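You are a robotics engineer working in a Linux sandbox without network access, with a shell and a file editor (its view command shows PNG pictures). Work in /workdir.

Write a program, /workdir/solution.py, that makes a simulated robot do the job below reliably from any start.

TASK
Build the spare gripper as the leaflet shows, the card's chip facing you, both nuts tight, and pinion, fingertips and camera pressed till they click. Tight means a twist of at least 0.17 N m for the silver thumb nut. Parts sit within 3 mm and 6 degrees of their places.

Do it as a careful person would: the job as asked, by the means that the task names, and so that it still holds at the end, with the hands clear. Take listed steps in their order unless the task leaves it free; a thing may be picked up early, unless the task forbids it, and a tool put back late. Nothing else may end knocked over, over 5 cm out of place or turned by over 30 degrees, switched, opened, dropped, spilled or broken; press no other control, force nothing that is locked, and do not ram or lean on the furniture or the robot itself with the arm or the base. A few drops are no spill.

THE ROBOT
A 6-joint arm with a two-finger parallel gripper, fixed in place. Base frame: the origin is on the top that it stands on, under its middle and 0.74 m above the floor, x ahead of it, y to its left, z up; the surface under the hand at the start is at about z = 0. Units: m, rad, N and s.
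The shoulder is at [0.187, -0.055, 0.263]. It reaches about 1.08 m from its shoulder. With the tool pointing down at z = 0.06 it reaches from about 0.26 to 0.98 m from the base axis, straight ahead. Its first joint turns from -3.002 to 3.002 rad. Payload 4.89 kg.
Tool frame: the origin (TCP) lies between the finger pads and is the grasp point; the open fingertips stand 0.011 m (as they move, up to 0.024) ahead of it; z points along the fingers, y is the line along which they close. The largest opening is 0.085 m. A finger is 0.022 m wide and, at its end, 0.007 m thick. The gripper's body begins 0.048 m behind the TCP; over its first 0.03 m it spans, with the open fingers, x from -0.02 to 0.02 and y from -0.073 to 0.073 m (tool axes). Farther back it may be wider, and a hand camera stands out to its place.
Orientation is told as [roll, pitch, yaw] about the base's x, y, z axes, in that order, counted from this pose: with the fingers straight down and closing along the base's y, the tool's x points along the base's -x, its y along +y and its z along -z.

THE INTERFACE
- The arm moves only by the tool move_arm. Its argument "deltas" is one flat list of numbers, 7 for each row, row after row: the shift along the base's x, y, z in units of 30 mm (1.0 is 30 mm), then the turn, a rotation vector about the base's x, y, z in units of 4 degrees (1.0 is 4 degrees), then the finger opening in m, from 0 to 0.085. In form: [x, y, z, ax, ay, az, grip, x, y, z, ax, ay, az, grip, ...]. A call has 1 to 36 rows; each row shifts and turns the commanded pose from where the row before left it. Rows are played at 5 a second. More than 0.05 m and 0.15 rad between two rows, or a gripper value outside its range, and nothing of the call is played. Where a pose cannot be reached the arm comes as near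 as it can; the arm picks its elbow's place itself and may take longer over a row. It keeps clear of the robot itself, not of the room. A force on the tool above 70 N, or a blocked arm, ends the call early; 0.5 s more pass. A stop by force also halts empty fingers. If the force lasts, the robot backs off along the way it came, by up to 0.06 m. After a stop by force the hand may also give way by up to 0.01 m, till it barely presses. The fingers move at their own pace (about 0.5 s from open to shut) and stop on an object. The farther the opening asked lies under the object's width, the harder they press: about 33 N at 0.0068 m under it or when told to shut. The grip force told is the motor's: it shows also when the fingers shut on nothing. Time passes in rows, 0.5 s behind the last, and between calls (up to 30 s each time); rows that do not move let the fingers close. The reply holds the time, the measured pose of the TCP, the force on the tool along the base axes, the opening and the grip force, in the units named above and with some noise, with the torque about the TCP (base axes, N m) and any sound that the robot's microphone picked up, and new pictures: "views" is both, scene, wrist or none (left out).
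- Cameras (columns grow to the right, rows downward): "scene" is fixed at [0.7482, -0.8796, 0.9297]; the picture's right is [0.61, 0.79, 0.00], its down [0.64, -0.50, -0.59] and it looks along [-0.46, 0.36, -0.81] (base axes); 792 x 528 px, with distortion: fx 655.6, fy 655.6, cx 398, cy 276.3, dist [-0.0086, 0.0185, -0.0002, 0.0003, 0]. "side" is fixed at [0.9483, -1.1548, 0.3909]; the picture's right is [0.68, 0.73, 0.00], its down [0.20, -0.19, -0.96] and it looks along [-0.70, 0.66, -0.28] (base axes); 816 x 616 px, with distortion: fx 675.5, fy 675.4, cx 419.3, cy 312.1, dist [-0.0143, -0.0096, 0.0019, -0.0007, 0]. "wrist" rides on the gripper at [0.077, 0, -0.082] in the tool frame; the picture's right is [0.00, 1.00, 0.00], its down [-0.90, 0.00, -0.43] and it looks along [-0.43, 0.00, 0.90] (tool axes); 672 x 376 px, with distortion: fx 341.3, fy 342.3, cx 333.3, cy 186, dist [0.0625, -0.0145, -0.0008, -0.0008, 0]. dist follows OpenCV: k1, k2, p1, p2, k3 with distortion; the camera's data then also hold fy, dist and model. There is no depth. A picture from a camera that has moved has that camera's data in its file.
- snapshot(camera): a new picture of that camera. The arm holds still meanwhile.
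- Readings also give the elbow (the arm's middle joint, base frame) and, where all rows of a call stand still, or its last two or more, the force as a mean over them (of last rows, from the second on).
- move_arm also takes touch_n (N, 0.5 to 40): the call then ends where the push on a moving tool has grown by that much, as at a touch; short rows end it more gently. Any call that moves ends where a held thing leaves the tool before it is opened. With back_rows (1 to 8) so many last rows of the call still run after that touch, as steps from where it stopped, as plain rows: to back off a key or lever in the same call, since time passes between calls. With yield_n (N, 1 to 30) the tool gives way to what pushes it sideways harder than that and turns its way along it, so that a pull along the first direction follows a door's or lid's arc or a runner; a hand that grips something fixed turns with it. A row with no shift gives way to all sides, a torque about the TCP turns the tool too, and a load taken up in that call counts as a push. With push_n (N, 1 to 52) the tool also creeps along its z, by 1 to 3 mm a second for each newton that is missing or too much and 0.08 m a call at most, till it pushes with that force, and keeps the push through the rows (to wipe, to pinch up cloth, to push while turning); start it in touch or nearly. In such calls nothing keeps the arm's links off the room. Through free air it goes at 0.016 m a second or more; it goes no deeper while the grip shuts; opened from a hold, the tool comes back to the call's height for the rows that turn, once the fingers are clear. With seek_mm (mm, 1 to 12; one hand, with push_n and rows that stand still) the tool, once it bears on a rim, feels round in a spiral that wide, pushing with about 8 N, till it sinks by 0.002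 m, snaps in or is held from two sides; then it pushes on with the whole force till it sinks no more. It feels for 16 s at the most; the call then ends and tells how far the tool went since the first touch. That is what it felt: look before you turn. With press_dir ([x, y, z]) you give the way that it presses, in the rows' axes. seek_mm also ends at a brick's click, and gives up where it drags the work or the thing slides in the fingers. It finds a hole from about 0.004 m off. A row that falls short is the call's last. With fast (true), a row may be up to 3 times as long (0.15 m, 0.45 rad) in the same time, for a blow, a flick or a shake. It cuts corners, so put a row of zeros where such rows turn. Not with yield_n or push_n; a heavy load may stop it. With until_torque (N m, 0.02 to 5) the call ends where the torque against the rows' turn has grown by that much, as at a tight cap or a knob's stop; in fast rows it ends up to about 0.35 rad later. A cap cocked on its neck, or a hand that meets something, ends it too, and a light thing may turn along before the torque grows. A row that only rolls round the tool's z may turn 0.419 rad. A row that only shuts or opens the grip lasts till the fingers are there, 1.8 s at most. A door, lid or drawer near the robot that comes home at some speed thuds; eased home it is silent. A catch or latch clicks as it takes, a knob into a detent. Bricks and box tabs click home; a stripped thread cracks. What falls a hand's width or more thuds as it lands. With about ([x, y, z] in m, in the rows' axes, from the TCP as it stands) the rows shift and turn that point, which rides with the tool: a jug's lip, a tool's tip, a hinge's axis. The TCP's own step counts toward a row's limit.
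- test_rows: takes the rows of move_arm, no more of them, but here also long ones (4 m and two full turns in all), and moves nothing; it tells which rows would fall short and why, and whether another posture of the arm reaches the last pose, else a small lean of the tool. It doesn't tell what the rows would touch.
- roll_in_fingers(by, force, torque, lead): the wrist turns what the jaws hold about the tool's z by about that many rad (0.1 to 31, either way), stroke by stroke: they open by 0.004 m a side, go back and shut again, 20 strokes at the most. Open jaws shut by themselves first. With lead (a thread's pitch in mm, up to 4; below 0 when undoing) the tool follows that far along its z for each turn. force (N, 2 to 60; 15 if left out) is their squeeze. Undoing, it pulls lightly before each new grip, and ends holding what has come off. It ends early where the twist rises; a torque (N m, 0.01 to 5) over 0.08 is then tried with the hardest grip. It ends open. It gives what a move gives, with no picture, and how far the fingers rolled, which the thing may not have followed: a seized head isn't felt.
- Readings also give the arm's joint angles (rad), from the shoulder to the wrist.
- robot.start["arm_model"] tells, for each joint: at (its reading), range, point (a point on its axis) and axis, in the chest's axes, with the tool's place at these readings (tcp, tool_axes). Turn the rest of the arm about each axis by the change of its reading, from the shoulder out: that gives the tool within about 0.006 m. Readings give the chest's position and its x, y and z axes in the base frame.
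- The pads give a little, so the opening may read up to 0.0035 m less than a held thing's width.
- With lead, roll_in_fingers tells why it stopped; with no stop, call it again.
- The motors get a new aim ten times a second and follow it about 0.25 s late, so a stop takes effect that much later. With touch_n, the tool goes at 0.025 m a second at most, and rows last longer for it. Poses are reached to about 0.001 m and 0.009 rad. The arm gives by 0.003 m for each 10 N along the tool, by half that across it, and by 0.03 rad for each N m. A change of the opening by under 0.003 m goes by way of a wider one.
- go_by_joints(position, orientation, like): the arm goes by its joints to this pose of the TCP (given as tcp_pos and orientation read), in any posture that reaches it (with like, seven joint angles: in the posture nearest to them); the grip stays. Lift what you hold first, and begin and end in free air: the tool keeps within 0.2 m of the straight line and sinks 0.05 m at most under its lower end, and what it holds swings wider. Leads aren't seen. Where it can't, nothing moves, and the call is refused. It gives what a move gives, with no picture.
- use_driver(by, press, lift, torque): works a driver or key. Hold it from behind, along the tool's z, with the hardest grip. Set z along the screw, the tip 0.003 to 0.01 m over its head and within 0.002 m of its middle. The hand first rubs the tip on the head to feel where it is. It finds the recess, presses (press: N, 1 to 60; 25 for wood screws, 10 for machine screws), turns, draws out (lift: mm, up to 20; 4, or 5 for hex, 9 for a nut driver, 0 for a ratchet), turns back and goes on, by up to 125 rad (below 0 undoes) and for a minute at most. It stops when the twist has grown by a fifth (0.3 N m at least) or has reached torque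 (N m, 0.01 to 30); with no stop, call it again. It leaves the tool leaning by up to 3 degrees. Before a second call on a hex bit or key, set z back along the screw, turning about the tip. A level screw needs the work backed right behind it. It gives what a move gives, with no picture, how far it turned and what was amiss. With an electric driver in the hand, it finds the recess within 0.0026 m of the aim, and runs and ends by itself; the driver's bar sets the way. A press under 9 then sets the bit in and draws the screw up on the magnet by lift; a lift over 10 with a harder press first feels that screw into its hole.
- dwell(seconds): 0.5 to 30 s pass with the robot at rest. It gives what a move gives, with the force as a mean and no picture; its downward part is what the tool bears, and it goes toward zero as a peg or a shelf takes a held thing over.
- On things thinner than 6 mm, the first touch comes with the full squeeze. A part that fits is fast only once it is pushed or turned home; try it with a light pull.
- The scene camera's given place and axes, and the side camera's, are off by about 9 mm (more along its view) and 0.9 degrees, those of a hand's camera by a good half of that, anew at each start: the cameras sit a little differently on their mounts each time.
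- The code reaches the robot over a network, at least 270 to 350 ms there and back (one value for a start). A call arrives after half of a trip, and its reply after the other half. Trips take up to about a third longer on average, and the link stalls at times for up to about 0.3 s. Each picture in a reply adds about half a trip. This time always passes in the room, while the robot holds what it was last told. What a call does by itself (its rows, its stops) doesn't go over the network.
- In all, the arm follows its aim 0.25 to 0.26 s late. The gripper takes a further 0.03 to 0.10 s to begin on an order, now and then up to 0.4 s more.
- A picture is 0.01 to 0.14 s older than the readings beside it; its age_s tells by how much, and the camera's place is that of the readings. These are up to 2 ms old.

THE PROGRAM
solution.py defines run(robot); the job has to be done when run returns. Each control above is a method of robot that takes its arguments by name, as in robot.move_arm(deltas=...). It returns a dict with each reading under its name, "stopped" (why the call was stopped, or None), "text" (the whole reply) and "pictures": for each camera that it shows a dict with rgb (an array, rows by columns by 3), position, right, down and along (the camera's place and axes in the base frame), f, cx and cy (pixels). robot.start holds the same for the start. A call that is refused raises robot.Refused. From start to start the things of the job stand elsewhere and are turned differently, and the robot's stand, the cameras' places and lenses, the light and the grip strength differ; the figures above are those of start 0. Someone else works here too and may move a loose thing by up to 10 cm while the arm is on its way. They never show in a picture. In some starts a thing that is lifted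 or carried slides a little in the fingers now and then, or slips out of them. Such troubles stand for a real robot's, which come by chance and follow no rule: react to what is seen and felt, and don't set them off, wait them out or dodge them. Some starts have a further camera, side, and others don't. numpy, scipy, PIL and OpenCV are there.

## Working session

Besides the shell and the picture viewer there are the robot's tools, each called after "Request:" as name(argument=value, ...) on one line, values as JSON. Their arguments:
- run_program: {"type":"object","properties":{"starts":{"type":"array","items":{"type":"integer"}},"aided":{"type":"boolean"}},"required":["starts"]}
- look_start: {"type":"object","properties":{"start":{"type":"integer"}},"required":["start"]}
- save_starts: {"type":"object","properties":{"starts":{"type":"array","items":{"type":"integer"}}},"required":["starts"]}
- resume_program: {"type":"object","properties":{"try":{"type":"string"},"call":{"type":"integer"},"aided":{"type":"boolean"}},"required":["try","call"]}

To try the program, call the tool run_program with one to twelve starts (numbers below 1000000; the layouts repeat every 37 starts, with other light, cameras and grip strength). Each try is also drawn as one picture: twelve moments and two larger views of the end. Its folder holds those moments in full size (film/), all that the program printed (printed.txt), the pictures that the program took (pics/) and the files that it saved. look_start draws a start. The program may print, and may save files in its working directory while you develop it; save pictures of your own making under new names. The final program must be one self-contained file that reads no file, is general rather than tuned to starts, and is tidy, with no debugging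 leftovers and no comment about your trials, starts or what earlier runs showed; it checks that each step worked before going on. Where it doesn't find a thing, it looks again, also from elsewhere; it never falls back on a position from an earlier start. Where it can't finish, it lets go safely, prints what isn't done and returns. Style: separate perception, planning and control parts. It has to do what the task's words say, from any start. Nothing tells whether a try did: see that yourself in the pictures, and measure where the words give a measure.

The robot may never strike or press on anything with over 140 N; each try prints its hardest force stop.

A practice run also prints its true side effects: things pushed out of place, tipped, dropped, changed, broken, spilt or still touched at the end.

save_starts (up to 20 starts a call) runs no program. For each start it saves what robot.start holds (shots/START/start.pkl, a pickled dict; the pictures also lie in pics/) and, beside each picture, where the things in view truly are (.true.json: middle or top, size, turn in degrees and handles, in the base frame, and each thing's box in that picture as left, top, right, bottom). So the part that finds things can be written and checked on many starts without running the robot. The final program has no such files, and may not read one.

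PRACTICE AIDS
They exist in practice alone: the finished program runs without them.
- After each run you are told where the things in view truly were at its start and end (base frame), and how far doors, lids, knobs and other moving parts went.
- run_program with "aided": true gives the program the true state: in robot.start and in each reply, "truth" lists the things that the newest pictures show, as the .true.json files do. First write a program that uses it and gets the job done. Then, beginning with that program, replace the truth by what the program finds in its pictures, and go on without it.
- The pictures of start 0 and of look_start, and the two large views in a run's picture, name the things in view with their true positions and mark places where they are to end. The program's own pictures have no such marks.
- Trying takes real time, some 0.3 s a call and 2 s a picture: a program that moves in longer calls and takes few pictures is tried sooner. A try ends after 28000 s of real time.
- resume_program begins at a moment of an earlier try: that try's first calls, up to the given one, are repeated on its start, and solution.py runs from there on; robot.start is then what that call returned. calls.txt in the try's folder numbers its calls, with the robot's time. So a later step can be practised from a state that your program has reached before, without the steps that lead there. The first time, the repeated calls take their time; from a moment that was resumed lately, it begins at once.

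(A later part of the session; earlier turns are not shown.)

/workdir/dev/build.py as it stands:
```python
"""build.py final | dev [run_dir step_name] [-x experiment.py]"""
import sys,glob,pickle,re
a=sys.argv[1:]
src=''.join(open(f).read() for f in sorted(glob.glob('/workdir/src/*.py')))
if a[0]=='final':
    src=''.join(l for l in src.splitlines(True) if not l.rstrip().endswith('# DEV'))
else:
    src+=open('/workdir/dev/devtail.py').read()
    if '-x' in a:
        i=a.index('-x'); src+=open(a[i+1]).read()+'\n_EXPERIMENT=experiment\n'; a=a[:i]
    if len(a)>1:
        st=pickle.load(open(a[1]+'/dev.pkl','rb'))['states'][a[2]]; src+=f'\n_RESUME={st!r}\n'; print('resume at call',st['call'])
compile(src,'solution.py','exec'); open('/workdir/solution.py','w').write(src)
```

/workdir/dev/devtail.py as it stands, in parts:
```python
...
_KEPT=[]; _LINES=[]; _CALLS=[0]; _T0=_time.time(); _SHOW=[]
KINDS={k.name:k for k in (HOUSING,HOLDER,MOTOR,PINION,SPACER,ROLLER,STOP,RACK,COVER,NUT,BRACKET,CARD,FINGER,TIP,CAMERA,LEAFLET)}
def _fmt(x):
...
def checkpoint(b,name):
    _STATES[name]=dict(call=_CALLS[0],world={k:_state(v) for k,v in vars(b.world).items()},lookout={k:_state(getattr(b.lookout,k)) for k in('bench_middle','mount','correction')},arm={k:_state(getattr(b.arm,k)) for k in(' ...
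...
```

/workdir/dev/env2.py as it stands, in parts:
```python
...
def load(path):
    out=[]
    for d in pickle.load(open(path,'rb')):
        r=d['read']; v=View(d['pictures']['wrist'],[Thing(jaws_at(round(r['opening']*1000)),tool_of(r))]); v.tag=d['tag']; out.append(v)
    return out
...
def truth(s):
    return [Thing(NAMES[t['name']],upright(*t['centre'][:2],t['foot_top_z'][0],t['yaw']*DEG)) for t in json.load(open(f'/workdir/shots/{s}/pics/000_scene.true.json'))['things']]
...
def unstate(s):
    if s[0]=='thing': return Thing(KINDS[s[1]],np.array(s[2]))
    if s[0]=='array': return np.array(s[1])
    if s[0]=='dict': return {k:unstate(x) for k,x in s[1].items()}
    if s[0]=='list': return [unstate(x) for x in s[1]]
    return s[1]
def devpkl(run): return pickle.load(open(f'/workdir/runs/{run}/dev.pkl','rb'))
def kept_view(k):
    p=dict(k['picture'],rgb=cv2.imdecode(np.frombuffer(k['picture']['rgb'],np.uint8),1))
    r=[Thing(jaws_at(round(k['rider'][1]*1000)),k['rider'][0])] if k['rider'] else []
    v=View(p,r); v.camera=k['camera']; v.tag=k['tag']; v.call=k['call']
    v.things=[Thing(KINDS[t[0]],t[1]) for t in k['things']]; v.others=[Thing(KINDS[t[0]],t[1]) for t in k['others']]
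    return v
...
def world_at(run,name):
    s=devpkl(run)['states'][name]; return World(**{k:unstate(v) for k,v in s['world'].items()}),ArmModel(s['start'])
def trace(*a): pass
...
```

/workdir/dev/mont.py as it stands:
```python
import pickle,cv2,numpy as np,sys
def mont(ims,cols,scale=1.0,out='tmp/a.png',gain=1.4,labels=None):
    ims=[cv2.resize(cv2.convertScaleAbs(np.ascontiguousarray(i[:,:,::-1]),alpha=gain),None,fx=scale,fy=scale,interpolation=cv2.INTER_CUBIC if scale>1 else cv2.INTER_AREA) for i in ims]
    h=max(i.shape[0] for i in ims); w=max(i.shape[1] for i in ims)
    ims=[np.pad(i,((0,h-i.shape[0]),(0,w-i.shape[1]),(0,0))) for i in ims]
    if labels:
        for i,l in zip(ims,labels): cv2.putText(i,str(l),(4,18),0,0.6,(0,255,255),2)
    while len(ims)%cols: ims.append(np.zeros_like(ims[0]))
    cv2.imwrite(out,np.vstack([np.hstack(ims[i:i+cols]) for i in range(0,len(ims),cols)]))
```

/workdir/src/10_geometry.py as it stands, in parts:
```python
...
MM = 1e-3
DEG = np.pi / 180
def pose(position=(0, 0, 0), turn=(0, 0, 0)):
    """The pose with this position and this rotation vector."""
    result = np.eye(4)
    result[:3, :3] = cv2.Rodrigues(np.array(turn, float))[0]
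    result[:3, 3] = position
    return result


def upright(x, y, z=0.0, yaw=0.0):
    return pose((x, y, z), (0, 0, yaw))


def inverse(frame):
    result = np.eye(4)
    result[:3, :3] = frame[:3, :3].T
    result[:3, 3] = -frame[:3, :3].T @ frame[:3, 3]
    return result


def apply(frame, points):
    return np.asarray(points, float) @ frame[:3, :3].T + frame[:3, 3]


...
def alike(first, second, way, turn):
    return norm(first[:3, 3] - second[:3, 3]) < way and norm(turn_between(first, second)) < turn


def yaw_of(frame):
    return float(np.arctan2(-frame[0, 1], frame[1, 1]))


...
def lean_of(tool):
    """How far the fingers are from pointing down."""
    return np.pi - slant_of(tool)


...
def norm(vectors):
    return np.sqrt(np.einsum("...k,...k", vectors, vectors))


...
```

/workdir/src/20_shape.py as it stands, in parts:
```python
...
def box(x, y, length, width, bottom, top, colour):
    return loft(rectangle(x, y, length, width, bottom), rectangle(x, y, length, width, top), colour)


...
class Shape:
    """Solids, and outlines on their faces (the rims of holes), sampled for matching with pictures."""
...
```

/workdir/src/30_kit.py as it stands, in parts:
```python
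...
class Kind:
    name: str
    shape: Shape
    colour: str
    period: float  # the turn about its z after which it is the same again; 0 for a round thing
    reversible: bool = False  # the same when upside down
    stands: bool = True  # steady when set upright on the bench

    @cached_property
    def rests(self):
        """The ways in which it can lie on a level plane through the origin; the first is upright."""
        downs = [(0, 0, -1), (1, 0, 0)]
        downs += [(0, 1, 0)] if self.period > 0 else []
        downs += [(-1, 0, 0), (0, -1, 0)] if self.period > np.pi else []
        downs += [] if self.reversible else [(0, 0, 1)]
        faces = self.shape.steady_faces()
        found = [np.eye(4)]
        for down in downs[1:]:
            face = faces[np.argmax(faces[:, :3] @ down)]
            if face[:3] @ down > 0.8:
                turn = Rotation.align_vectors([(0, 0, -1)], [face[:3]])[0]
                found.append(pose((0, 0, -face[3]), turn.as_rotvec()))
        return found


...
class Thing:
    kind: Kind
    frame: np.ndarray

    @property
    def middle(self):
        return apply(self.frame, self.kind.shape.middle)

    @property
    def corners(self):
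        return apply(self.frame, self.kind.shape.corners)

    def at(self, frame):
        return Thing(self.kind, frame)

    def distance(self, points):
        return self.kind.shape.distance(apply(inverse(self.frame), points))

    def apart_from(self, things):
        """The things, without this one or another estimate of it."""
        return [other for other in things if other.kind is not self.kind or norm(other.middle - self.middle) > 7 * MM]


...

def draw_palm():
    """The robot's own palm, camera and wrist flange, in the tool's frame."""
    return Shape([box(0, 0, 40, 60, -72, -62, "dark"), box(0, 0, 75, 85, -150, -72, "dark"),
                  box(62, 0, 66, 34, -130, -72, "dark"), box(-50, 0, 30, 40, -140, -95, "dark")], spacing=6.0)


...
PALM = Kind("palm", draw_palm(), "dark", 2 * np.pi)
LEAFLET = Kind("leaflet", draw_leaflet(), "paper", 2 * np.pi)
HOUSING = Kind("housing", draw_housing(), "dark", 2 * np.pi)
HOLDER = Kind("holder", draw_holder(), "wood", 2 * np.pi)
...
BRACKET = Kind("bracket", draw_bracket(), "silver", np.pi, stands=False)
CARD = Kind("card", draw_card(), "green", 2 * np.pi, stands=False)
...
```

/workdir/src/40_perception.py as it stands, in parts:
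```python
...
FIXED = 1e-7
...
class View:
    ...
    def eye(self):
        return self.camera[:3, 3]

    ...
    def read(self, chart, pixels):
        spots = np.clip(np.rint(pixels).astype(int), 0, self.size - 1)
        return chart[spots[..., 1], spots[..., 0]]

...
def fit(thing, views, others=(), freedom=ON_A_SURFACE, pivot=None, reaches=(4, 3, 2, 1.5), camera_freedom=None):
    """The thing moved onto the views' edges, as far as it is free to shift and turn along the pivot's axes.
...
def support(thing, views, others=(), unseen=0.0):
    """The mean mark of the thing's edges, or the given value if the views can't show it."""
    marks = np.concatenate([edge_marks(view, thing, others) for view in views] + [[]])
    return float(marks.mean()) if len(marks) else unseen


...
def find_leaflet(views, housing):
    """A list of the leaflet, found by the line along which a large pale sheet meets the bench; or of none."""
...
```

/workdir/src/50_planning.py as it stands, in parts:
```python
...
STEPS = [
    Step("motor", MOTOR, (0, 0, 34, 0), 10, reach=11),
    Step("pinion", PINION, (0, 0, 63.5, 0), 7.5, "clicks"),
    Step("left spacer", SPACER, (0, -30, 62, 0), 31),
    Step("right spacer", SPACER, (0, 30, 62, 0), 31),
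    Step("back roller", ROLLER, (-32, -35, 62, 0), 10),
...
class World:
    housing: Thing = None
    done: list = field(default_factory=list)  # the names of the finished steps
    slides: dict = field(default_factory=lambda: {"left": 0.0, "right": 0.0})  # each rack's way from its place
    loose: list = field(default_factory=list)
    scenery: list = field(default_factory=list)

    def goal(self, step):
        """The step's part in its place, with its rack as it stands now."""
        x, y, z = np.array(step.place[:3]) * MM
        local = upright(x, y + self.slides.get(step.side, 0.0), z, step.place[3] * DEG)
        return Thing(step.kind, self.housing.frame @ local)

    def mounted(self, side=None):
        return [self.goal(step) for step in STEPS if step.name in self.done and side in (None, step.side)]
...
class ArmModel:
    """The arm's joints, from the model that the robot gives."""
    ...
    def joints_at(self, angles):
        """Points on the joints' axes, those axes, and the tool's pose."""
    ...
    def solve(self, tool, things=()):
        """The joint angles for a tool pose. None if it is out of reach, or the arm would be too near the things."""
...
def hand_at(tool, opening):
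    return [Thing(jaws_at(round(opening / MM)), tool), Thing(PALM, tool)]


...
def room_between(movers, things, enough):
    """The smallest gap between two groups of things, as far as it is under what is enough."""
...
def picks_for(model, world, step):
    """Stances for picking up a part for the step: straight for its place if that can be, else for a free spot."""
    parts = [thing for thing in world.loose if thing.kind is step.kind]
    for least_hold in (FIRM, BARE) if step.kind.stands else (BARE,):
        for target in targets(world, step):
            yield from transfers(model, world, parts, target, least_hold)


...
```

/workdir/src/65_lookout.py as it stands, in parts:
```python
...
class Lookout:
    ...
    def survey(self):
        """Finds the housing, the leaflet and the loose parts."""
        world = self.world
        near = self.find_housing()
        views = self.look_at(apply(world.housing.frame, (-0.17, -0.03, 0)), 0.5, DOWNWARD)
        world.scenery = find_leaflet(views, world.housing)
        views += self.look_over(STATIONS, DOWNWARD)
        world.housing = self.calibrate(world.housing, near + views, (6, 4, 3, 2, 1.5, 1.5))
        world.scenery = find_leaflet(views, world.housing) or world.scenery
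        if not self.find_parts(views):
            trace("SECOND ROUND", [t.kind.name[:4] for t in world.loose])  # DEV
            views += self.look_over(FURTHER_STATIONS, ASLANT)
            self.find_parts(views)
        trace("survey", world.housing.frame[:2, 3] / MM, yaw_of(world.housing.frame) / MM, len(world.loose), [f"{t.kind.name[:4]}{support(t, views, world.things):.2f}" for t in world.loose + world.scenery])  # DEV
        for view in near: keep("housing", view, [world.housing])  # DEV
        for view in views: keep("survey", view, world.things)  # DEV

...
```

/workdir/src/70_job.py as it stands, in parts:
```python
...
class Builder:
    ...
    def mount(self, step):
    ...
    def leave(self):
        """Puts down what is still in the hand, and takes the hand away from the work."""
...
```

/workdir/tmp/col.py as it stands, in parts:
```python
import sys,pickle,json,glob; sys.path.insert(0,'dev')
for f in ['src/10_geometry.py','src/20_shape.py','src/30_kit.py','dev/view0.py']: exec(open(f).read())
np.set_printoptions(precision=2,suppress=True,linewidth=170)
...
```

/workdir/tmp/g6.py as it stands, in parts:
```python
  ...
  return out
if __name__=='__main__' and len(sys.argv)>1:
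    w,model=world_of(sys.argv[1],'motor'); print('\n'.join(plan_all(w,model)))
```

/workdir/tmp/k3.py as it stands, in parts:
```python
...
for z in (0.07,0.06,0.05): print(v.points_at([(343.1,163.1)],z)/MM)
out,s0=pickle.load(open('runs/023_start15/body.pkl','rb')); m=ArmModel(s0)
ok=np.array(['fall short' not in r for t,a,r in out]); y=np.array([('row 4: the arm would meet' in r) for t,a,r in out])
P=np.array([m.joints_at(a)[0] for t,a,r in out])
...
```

View /workdir/tmp/a.png

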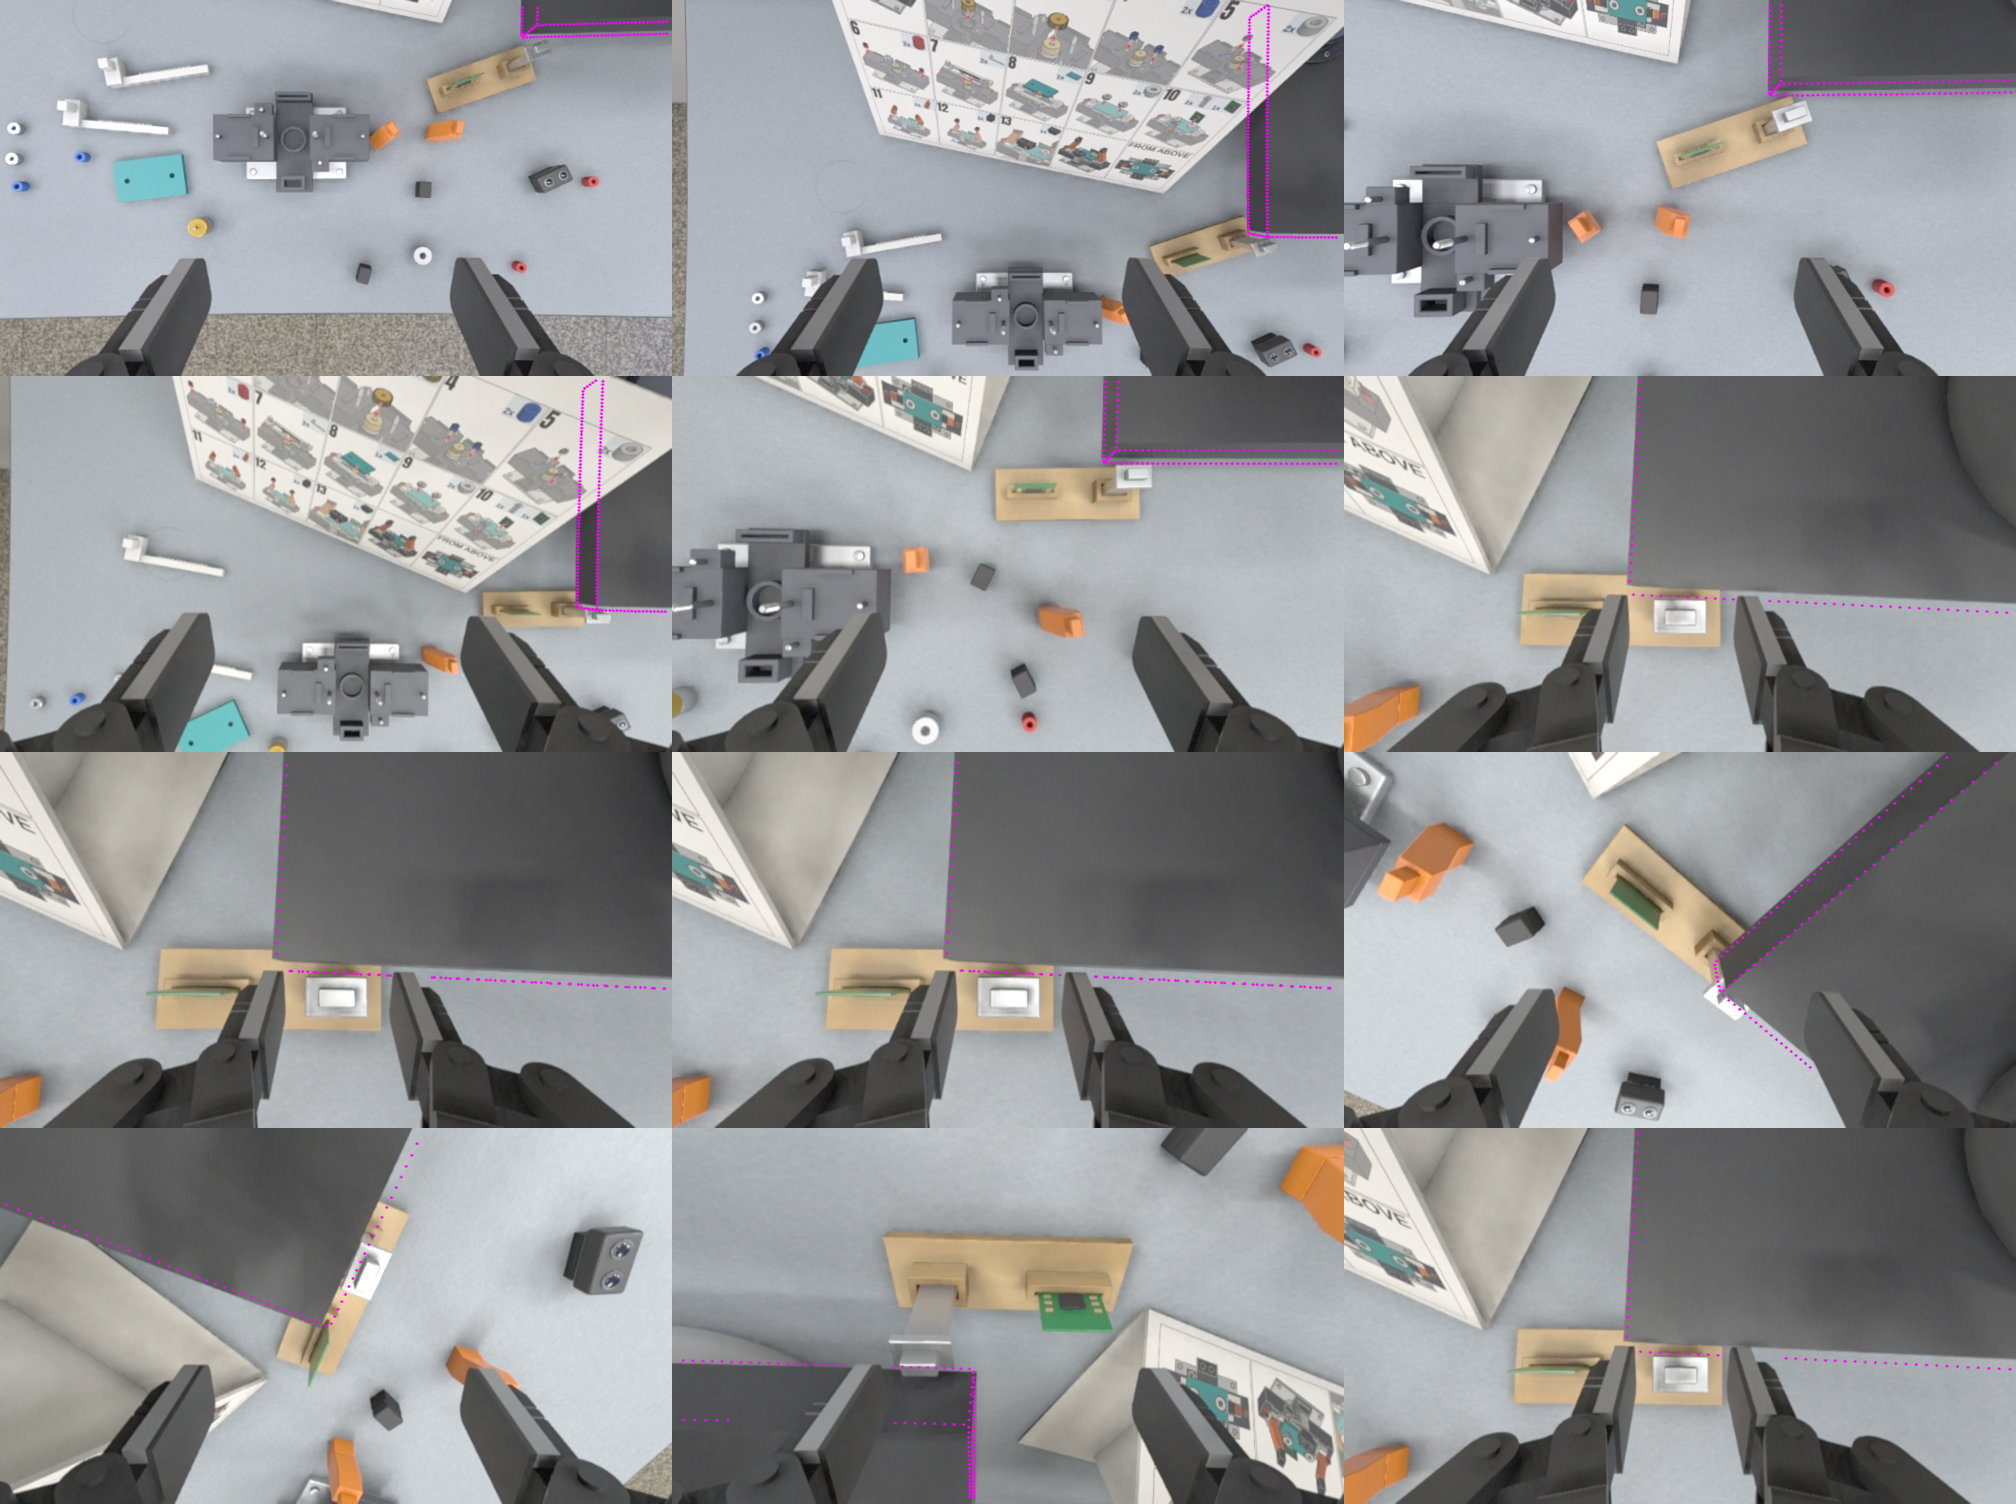

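```bash
cd /workdir && export OMP_NUM_THREADS=1 OPENBLAS_NUM_THREADS=1 && cat > tmp/k5.py <<'E'
exec(open('dev/env2.py').read())
import os
for run in sorted(os.listdir('runs')):
    if not run.startswith(('021','022','020')) or not os.path.exists(f'runs/{run}/dev.pkl'): continue
    ks=devpkl(run)['kept']; vs=[]; seen=set()
    for k in ks:
        if k['call'] in seen or k['tag'] not in('survey','holder','sight'): continue
        c=apply(inverse(k['camera']),(0.15,-0.215,0.1))
        if c[2]>0.05 and abs(c[0]/c[2])<0.9 and abs(c[1]/c[2])<0.5: seen.add(k['call']); vs.append(kept_view(k))
    res=[]
    for th in (35,40,45):
        PL=Kind('plate',Shape([box(50,-115,200,200,100-th,100,'dark')],spacing=2.0),'dark',2*np.pi)
        pl=fit(Thing(PL,np.eye(4)),vs[:8],[],(0.01,0.01,0.005,FIXED,FIXED,0.02),pose((0.15,-0.215,0.1)))
        res.append((th,(apply(pl.frame,(0.15,-0.215,0.1))/MM).round(1).tolist(),round(yaw_of(pl.frame)/MM,1),round(support(pl,vs[:8]),2)))
    print(run,len(vs),res)
E
timeout 500 python3 tmp/k5.py
```

```text
020_start11 10 [(35, [151.1, -215.1, 102.9], 1.1, 0.75), (40, [150.8, -214.2, 106.3], 1.5, 0.47), (45, [150.2, -214.1, 104.9], 5.8, 0.3)]
020_start3 9 [(35, [150.3, -216.0, 102.2], 0.9, 0.77), (40, [150.4, -216.0, 101.6], 11.4, 0.46), (45, [150.3, -216.3, 101.5], 1.0, 0.44)]
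020_start5 9 [(35, [151.3, -216.1, 102.6], 0.4, 0.69), (40, [150.6, -215.6, 106.3], -0.3, 0.54), (45, [151.5, -216.2, 102.0], 0.6, 0.41)]
020_start6 3 [(35, [151.0, -215.8, 102.2], 0.8, 0.65), (40, [151.2, -214.4, 103.4], 13.7, 0.28), (45, [151.1, -216.1, 101.5], -0.7, 0.42)]
021_start12 8 [(35, [151.1, -216.4, 102.7], 1.0, 0.67), (40, [151.2, -216.3, 101.7], 11.0, 0.36), (45, [151.3, -216.3, 101.7], 19.2, 0.27)]
021_start14 17 [(35, [150.9, -216.3, 102.5], 0.5, 0.75), (40, [150.9, -216.5, 101.7], 0.8, 0.62), (45, [150.9, -216.5, 101.7], 0.7, 0.61)]
021_start17 17 [(35, [150.6, -216.0, 102.6], -0.6, 0.69), (40, [150.6, -216.1, 101.9], 0.1, 0.57), (45, [150.6, -216.1, 102.0], 0.6, 0.54)]
021_start18 10 [(35, [151.5, -215.7, 103.2], 0.7, 0.74), (40, [151.4, -215.5, 108.0], 0.6, 0.64), (45, [151.6, -215.8, 101.9], 0.7, 0.49)]
021_start29 3 [(35, [146.4, -216.4, 97.6], -18.0, 0.45), (40, [150.5, -213.4, 101.1], -17.7, 0.25), (45, [148.5, -214.5, 99.8], -18.0, 0.32)]
021_start7 2 [(35, [150.6, -216.2, 102.0], 0.0, 0.68), (40, [150.5, -216.2, 107.0], -0.3, 0.49), (45, [151.4, -211.5, 97.5], 12.8, 0.28)]
022_start15 2 [(35, [150.7, -215.5, 102.7], -0.0, 0.65), (40, [150.6, -215.5, 107.9], -0.7, 0.44), (45, [151.3, -212.0, 101.4], 23.7, 0.29)]
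022_start16 2 [(35, [151.0, -215.4, 102.2], 0.3, 0.64), (40, [150.8, -215.3, 107.3], -0.4, 0.43), (45, [151.7, -211.7, 100.9], 23.3, 0.28)]
022_start17 2 [(35, [150.4, -216.0, 102.6], -0.5, 0.59), (40, [150.2, -215.8, 107.4], -1.2, 0.4), (45, [151.2, -211.2, 96.3], 8.1, 0.25)]
022_start19 2 [(35, [150.1, -215.3, 102.5], -0.4, 0.56), (40, [149.9, -215.1, 107.1], -0.7, 0.44), (45, [150.9, -211.2, 99.9], 25.2, 0.23)]
022_start29 2 [(35, [151.2, -215.3, 102.1], -0.3, 0.65), (40, [151.0, -214.6, 104.5], 4.3, 0.35), (45, [151.8, -211.6, 100.8], 25.8, 0.3)]
022_start7 2 [(35, [150.5, -216.3, 102.3], -0.4, 0.67), (40, [150.5, -216.3, 107.3], -0.6, 0.49), (45, [151.3, -211.8, 98.2], 13.5, 0.3)]
```

```bash
cd /workdir && export OMP_NUM_THREADS=1 OPENBLAS_NUM_THREADS=1 && cat > tmp/k6.py <<'E'
exec(open('dev/env2.py').read())
out,s0=pickle.load(open('runs/023_start15/body.pkl','rb')); m=ArmModel(s0)
ok=np.array(['fall short' not in r for t,a,r in out]); y=np.array([('row 4: the arm would meet' in r) for t,a,r in out])
P=np.array([m.joints_at(a)[0] for t,a,r in out])
d=np.array([norm(np.linspace(p[2,:2],p[3,:2],12)-(-0.13,-0.18)).min() for p in P])
sel=(d>0.14)&(ok|y)
def boxd(p,lo=np.array([-0.11,-0.216,0.068]),hi=np.array([0.151,0.125,0.1025])):
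    q=np.maximum(lo-p,p-hi); return (norm(np.maximum(q,0))+np.minimum(q.max(-1),0))
rows=[]
for (t,a,r),s,o in zip(out,sel,ok):
    if not s: continue
    J,Pm=hand_at(t,0.04); pj=J.kind.shape.surface_points; pp=Pm.kind.shape.surface_points
    dj=boxd(apply(t,pj)); dp=boxd(apply(t,pp))
    pts=np.vstack([pj,pp]); dd=np.r_[dj,dp]; i=dd.argmin()
    rows.append((dd[i]/MM,o,(pts[i]/MM).round(0),(a/DEG).round(0),(t[:3,3]/MM).round(0),re.sub(r'.*row 4: ','',r)[:130]))
rows.sort(key=lambda r:r[0])
for r in rows:
    if (r[0]<14 and r[0]>-6) or (r[0]<-6 and r[1]) or (r[0]>=14 and not r[1]): print(f"{r[0]:.1f}",'ok ' if r[1] else 'BAD',r[2],r[3],r[4],'' if r[1] or r[0]<14 else r[5][:90])
E
timeout 500 python3 tmp/k6.py
```

```text
-13.3 ok  [-11.  20.   5.] [-78.   6. 150. 133. 111. 139.] [ 148. -193.   81.] 
-8.1 ok  [ 11. -20.  23.] [-93.  -7. 150. 126.  97. -23.] [ 151. -217.  112.] 
-6.9 ok  [  6. -20.  23.] [-82.  -1. 146. 122. 107. -34.] [ 151. -206.  113.] 
-5.8 BAD [ 13. -49. -18.] [-86.   4. 150. 134.  94. -10.] [ 194. -200.   73.] 
-5.6 BAD [ 14.  60. -47.] [-107.    8.  153.  139.   73. -145.] [ 203. -240.   60.] 
-5.5 BAD [-10. -42.  -2.] [-70.  10. 156. 167. 118.  89.] [ 168. -246.   88.] 
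-5.1 BAD [-14.  64. -58.] [-103.   27.  141.  121.   75. -166.] [ 212. -215.   25.] 
-4.8 ok  [  9. -28.  23.] [-53.  17. 140. 110. 127. -29.] [ 174. -172.  102.] 
-4.4 BAD [-13. -51. -24.] [-89.  12. 142. 106.  90.   0.] [ 198. -145.   91.] 
-4.3 BAD [ -8. -36.  12.] [-95.  -4. 147. 114.  89.   2.] [ 183. -186.  111.] 
-4.1 BAD [  9. -37.   9.] [-75.  -0. 149. 117. 102. -18.] [ 184. -135.  100.] 
-3.5 BAD [ 22.  42. -72.] [-91.  21. 154. 166. 106. -58.] [ 124. -246.   23.] 
-3.3 BAD [11. 28. 23.] [-24.  15. 151. 121. 133. -34.] [183. -89.  96.] 
-3.2 BAD [ 10. -40.   4.] [-89.  14. 138. 115.  93.  -3.] [ 188. -218.   74.] 
-3.2 BAD [11. 28. 23.] [-43.  17. 157. 158. 139. -69.] [ 183. -183.  100.] 
-3.0 ok  [ 11. -28.  23.] [-85.  -7. 151. 131. 109. 124.] [ 132. -222.  125.] 
-2.8 ok  [ 20. -30. -35.] [-70.  21. 153. 151. 116. -47.] [ 154. -179.   32.] 
-2.5 ok  [ 11. -28.  23.] [-48.  22. 141. 110. 121. -21.] [ 178. -122.   79.] 
-2.4 BAD [10. 41.  1.] [-104.   -6.  151.  124.   81. -158.] [ 186. -219.  104.] 
-2.0 BAD [-10. -41.   1.] [-106.   -3.  150.  124.   78.   26.] [ 183. -237.  103.] 
-2.0 ok  [ 11. -20.  23.] [-72.  11. 141. 120. 114. -33.] [ 163. -209.   95.] 
-1.6 ok  [ 11. -28.  23.] [-72.  -4. 155. 138. 124. 113.] [ 125. -200.  126.] 
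-1.1 BAD [-10. -42.  -2.] [-101.  -10.  154.  122.   83.   16.] [ 192. -183.  103.] 
-0.9 BAD [-14. -56. -35.] [-93.   8. 150. 109.  85.   4.] [210. -94.  87.] 
-0.7 ok  [-11. -28.  23.] [-40.  21. 145. 117. 127. 153.] [ 177. -114.   77.] 
-0.4 BAD [ 11. -43.  -5.] [-100.    3.  146.  122.   83.   13.] [ 187. -229.   92.] 
-0.1 ok  [-6. 28. 23.] [-47.   6. 151. 124. 131. -46.] [ 170. -154.  121.] 
-0.1 ok  [ 20.  33. -21.] [-77.  21. 146. 147. 118. -51.] [ 140. -248.   41.] 
-0.0 ok  [-20.  29. -38.] [-68.  24. 155. 157. 118. 129.] [ 151. -177.   25.] 
1.0 BAD [ -6. -69. -74.] [-96.  15. 155. 159.  81.  38.] [ 208. -248.   33.] 
1.2 BAD [-14. -68. -73.] [-82.  18. 144. 109.  89.   0.] [212. -96.  70.] 
1.9 BAD [10. 42. -2.] [-109.  -15.  157.  110.   81. -166.] [ 193. -138.  107.] 
1.9 ok  [ 11. -28.  23.] [-57.  -5. 154. 123. 124. 130.] [ 152. -146.  129.] 
2.2 BAD [ 14. -52. -25.] [-82.  -1. 156. 141.  94. -16.] [ 203. -183.   76.] 
2.6 ok  [  8. -35.  15.] [-90.  -9. 152. 133.  91.  -7.] [ 188. -225.  113.] 
2.8 ok  [ 11. -20.  21.] [-79.   4. 150. 137. 105. -41.] [ 174. -213.   82.] 
3.2 BAD [-12. -48. -16.] [-78.  17. 139. 126. 122. 137.] [ 123. -261.   83.] 
4.0 ok  [-38. -42. -72.] [-95.  21. 156. 176.  94. 113.] [ 154. -272.   23.] 
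4.0 BAD [  8. -36.  12.] [-77. -12. 154. 123.  99. -24.] [ 191. -141.  110.] 
5.1 BAD [-11. -28.  23.] [-103.  -12.  153.   98.   89.    1.] [179. -97. 131.] 
5.4 ok  [-14.  57. -38.] [ -92.    6.  158.  163.   90. -164.] [ 188. -250.   63.] 
5.5 ok  [-14. -56. -35.] [-93.   8. 156. 164.  93.  89.] [ 164. -276.   66.] 
5.8 ok  [  8. -33.  19.] [-102.    8.  142.  121.   84.   11.] [ 174. -250.   85.] 
5.8 BAD [-11. -28.  23.] [-66. -22. 158. 111. 115. -42.] [136. -87. 133.] 
6.1 ok  [  8. -33.  19.] [-91.  -9. 157. 150. 106.  81.] [ 123. -254.  125.] 
8.3 ok  [ 13.  49. -18.] [-60.  31. 146. 158. 139. -66.] [ 163. -271.   56.] 
8.4 ok  [-11.  28.  23.] [-63.  11. 144. 128. 135. -55.] [ 148. -250.  129.] 
9.2 ok  [-10.  40.   4.] [-69.   3. 156. 138. 105. 146.] [ 190. -135.   67.] 
9.7 ok  [ 38. -42. -75.] [-88.  23. 158. 180.  90.   1.] [ 203. -258.   21.] 
10.1 ok  [ 14. -52. -25.] [-72.  13. 144. 123. 103. -18.] [ 198. -167.   65.] 
10.6 ok  [  9. -69. -74.] [-96.  20. 149. 151.  77.  34.] [ 223. -256.   22.] 
11.0 BAD [-11. -28.  23.] [-110.  -15.  151.  100.   85.    7.] [ 173. -148.  138.] 
11.3 BAD [-11. -28.  23.] [-108.  -24.  155.   96.   95.   -7.] [146. -96. 139.] 
11.8 ok  [-12.  47. -13.] [ -97.   -1.  153.  144.   84. -142.] [ 186. -263.   92.] 
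12.0 ok  [-11. -28.  23.] [-69.  14. 134.  94. 118. -19.] [ 149. -174.  135.] 
12.3 ok  [-14. -69. -74.] [-88.  12. 154. 141.  80.  21.] [ 244. -168.   41.] 
12.3 ok  [ 11. -20.  23.] [-88.  -6. 147. 124. 101. -33.] [ 156. -229.  127.] 
12.3 ok  [-10. -41.   1.] [-95.  -8. 150. 115.  85.  10.] [ 202. -173.  116.] 
12.5 BAD [-14. -61. -50.] [-93.  19. 137. 110.  79.  11.] [ 231. -201.   70.] 
12.5 ok  [ 11. -28.  23.] [-75.  -8. 150. 117. 117. 135.] [ 130. -175.  140.] 
12.8 ok  [ 95.  17. -82.] [-96.  22. 157. 180.  87. -70.] [ 180. -287.   26.] 
12.9 ok  [ 11. -28.  23.] [-75.  -5. 155. 151. 121.  89.] [ 136. -248.  139.] 
13.0 ok  [ 14. -68. -73.] [-90.  16. 149. 149.  82.  24.] [ 226. -246.   33.] 
13.2 ok  [ 12. -48. -16.] [-104.   23.  136.  113.   76.   14.] [ 198. -252.   54.] 
13.5 ok  [  8. -33.  19.] [-61.  17. 138.  97. 102.  -7.] [202. -83. 103.] 
13.7 ok  [-14.  69. -74.] [ -96.   19.  154.  170.   87. -127.] [ 175. -293.   32.] 
16.2 BAD [ 95.  17. -72.] [-107.   -7.  158.  125.   57. -132.] [ 272. -212.  114.] the arm would meet the robot's body; short by 0.049 m and 0.436 rad; another posture of th
32.1 BAD [-14.  69. -74.] [ -63.   55.  151.  234.  131. -129.] [ 198. -326.   39.] the arm would meet the robot's body; short by 0.008 m and 0.087 rad; no clear posture reac
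38.8 BAD [11. 28. 23.] [-112.  -45.  158.  103.   79. -131.] [ 186. -176.  159.] the arm would meet the robot's body; short by 0.023 m and 0.14 rad; no clear posture reach
39.2 BAD [ 95.  17. -72.] [-107.  -30.  158.   96.   72. -154.] [ 244. -114.  140.] the arm would meet the robot's body; short by 0.066 m and 0.524 rad; no clear posture reac
51.4 BAD [-14.  69. -74.] [ -58.   60.  152.  258.  126. -150.] [ 251. -315.   77.] the arm would meet the robot's body; short by 0.009 m and 0.122 rad; no clear posture reac
54.2 BAD [ 95.  17. -72.] [ -94.  -16.  151.   93.   72. -161.] [263. -97. 157.] the arm would meet the robot's body; short by 0.063 m and 0.593 rad; another posture of th
58.4 BAD [-14.  66. -64.] [ -47.   57.  156.  250.  135. -136.] [ 255. -260.   88.] the arm would meet the robot's body; short by 0.007 m and 0.087 rad; no clear posture reac
67.3 BAD [-14. -69. -74.] [-54.  57. 153. 243. 121.  39.] [ 277. -281.   35.] the arm would meet the robot's body; short by 0.019 m and 0.07 rad; another posture of the
```

```bash
cd /workdir && export OMP_NUM_THREADS=1 OPENBLAS_NUM_THREADS=1 && python3 - <<'E'
import re
def sub(f,a,b,n=1):
    s=open(f).read(); assert s.count(a)>=1,(f,a); open(f,'w').write(s.replace(a,b))
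sub('src/30_kit.py','''def draw_palm():''','''def draw_base_plate():
    """The plate that the arm stands on, with the room that the robot keeps round it."""
    return Shape([box(20, -45, 270, 350, 66, 105, "dark")], spacing=4.0)


def draw_palm():''')
sub('src/30_kit.py','''LEAFLET = Kind(''','''BASE_PLATE = Kind("base plate", draw_base_plate(), "dark", 2 * np.pi)
LEAFLET = Kind(''')
sub('src/50_planning.py','''    scenery: list = field(default_factory=list)
''','''    leaflets: list = field(default_factory=list)
''')
sub('src/50_planning.py','''    @property
    def things(self):''','''    @cached_property
    def base_plate(self):
        return Thing(BASE_PLATE, np.eye(4))

    @property
    def scenery(self):
        return [self.base_plate] + self.leaflets

    @property
    def things(self):''')
sub('src/65_lookout.py','world.scenery = find_leaflet(views, world.housing)\n','world.leaflets = find_leaflet(views, world.housing)\n')
sub('src/65_lookout.py','world.scenery = find_leaflet(views, world.housing) or world.scenery','world.leaflets = find_leaflet(views, world.housing) or world.leaflets')
sub('src/65_lookout.py','world.loose + world.scenery','world.loose + world.leaflets')
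sub('src/50_planning.py','''    @cached_property
    def base_plate(self):
        return Thing(BASE_PLATE, np.eye(4))

''','')
sub('src/50_planning.py','[self.base_plate] + self.leaflets','[Thing(BASE_PLATE, np.eye(4))] + self.leaflets')
sub('dev/env2.py',"World(**{k:unstate(v) for","World(**{k.replace('scenery','leaflets'):unstate(v) for")
sub('dev/env2.py',"CAMERA,LEAFLET)}","CAMERA,LEAFLET,BASE_PLATE)}")
sub('dev/devtail.py',"CAMERA,LEAFLET)}","CAMERA,LEAFLET,BASE_PLATE)}")
E
grep -n "scenery" src/*.py
cat > tmp/k7.py <<'E'
exec(open('dev/env2.py').read())
w0,m=world_at('022_start15','motor')
def world_for(s,upto):
    tr=truth(s); b=next(t for t in tr if t.kind is BRACKET); c=next(t for t in tr if t.kind is CARD)
    d=(b.middle-c.middle)[:2]; yaw=np.arctan2(d[1],d[0]); h=Thing(HOLDER,upright(*b.middle[:2],0,yaw)@pose((-0.04,0,0)))
    w=World(w0.housing); i=[st.name for st in STEPS].index(upto); w.done=[st.name for st in STEPS[:i]]
    w.loose=[h]+[t for t in tr if t.kind in [st.kind for st in STEPS[i:]]]
    return w,STEPS[i]
if __name__=='__main__':
  for s in map(int,sys.argv[2:]):
    w,step=world_for(s,sys.argv[1]); t0=time.time(); out=[]; seen=[]
    for p in itertools.islice(picks_for(m,w,step),200):
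        if not any(alike(p.tool,t,12*MM,7*DEG) for t in seen):
            seen.append(p.tool); out.append(f"w{p.grip.width/MM:.0f},y{yaw_of(p.tool)/DEG:.0f},l{lean_of(p.tool)/DEG:.0f},g{p.grip.merit:.2f},m{p.merit:.2f},r{room_between(hand_at(p.tool,p.opening),w.scenery,0.02)/MM:.0f},q{m.solve(p.tool)[2]/DEG:.0f}")
        if len(out)==3: break
    print(s,out,round(time.time()-t0,1))
E
timeout 550 python3 tmp/k7.py bracket 15 17 16 18 22 5 7 14 19 24 11 1 10 25 8 3
```

```text
src/50_planning.py:61:    def scenery(self):
src/50_planning.py:66:        return ([self.housing] if self.housing else []) + self.mounted() + self.loose + self.scenery
src/50_planning.py:225:        tools[i] = next((other for other in higher if model.solve(other, world.scenery) is not None), tool)
src/50_planning.py:422:        if angles is not None and model.solve(high, world.scenery) is not None:
src/60_arm.py:118:        return overhead(tool, self.carried(tool), self.world.ceiling, self.world.scenery)
15 ['w28,y19,l40,g0.29,m0.26,r3,q155', 'w28,y-161,l40,g0.29,m0.22,r3,q155', 'w28,y19,l50,g0.31,m0.18,r1,q150'] 9.3
17 ['w28,y2,l30,g0.48,m0.22,r2,q155', 'w28,y-178,l30,g0.48,m0.16,r2,q155', 'w28,y2,l40,g0.48,m0.21,r2,q150'] 6.6
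16 ['w28,y-3,l30,g0.80,m0.48,r10,q153', 'w28,y177,l30,g0.80,m0.41,r10,q153', 'w28,y-3,l40,g0.79,m0.49,r9,q148'] 4.2
18 ['w28,y4,l40,g0.29,m0.31,r4,q150', 'w28,y-176,l40,g0.29,m0.24,r4,q150', 'w28,y4,l50,g0.31,m0.20,r2,q144'] 7.6
22 ['w28,y16,l40,g0.29,m0.30,r3,q153', 'w28,y-164,l40,g0.29,m0.25,r3,q153', 'w28,y16,l50,g0.31,m0.19,r1,q148'] 8.8
5 ['w28,y-3,l20,g0.62,m0.41,r6,q157', 'w28,y177,l20,g0.62,m0.37,r6,q157', 'w28,y-3,l30,g0.71,m0.28,r3,q152'] 3.8
7 ['w28,y-7,l20,g0.80,m0.47,r8,q156', 'w28,y173,l20,g0.80,m0.42,r8,q156', 'w28,y-7,l30,g0.80,m0.46,r7,q151'] 2.9
14 ['w28,y-8,l20,g0.80,m0.48,r14,q156', 'w28,y172,l20,g0.80,m0.41,r14,q156', 'w28,y-8,l30,g0.80,m0.48,r12,q151'] 3.5
19 ['w28,y-7,l20,g0.80,m0.48,r20,q155', 'w28,y173,l20,g0.80,m0.41,r20,q155', 'w17,y-97,l20,g0.94,m0.13,r1,q153'] 2.1
24 ['w17,y-86,l10,g1.10,m0.50,r9,q154', 'w17,y94,l10,g1.10,m0.33,r9,q154', 'w17,y-86,l20,g1.10,m0.50,r11,q147'] 2.5
11 ['w17,y-99,l10,g0.80,m0.49,r8,q154', 'w17,y-99,l20,g1.01,m0.34,r4,q148', 'w17,y-99,l30,g0.92,m0.38,r5,q141'] 3.6
1 ['w17,y-61,l10,g1.10,m0.41,r6,q154', 'w17,y119,l10,g1.10,m0.29,r6,q154', 'w17,y-61,l20,g1.10,m0.44,r6,q146'] 2.3
10 ['w17,y-77,l10,g1.10,m0.50,r17,q152', 'w17,y103,l10,g1.10,m0.34,r17,q152', 'w17,y-77,l20,g1.10,m0.50,r18,q145'] 2.0
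25 ['w17,y-80,l0,g1.10,m0.50,r20,q157', 'w17,y100,l0,g1.10,m0.35,r20,q157', 'w28,y-170,l0,g0.80,m0.38,r5,q157'] 1.6
8 ['w28,y-9,l10,g0.80,m0.47,r16,q158', 'w28,y171,l10,g0.80,m0.43,r16,q158', 'w28,y-9,l20,g0.80,m0.48,r15,q153'] 4.2
3 ['w17,y-86,l10,g1.10,m0.34,r4,q154', 'w28,y4,l10,g0.80,m0.46,r14,q158', 'w28,y-176,l10,g0.80,m0.45,r14,q158'] 1.3
```

```bash
cd /workdir
cat > dev/ex_bracket.py <<'E'
def experiment(b):
    b.lookout.survey(); checkpoint(b,'motor')
    try:
        for step in STEPS:
            if step.name in('bracket','card'): b.mount(step)
    finally:
        print(b.world.done)
    b.leave()
E
python3 dev/build.py dev -x dev/ex_bracket.py
```

```text
(no output)
```

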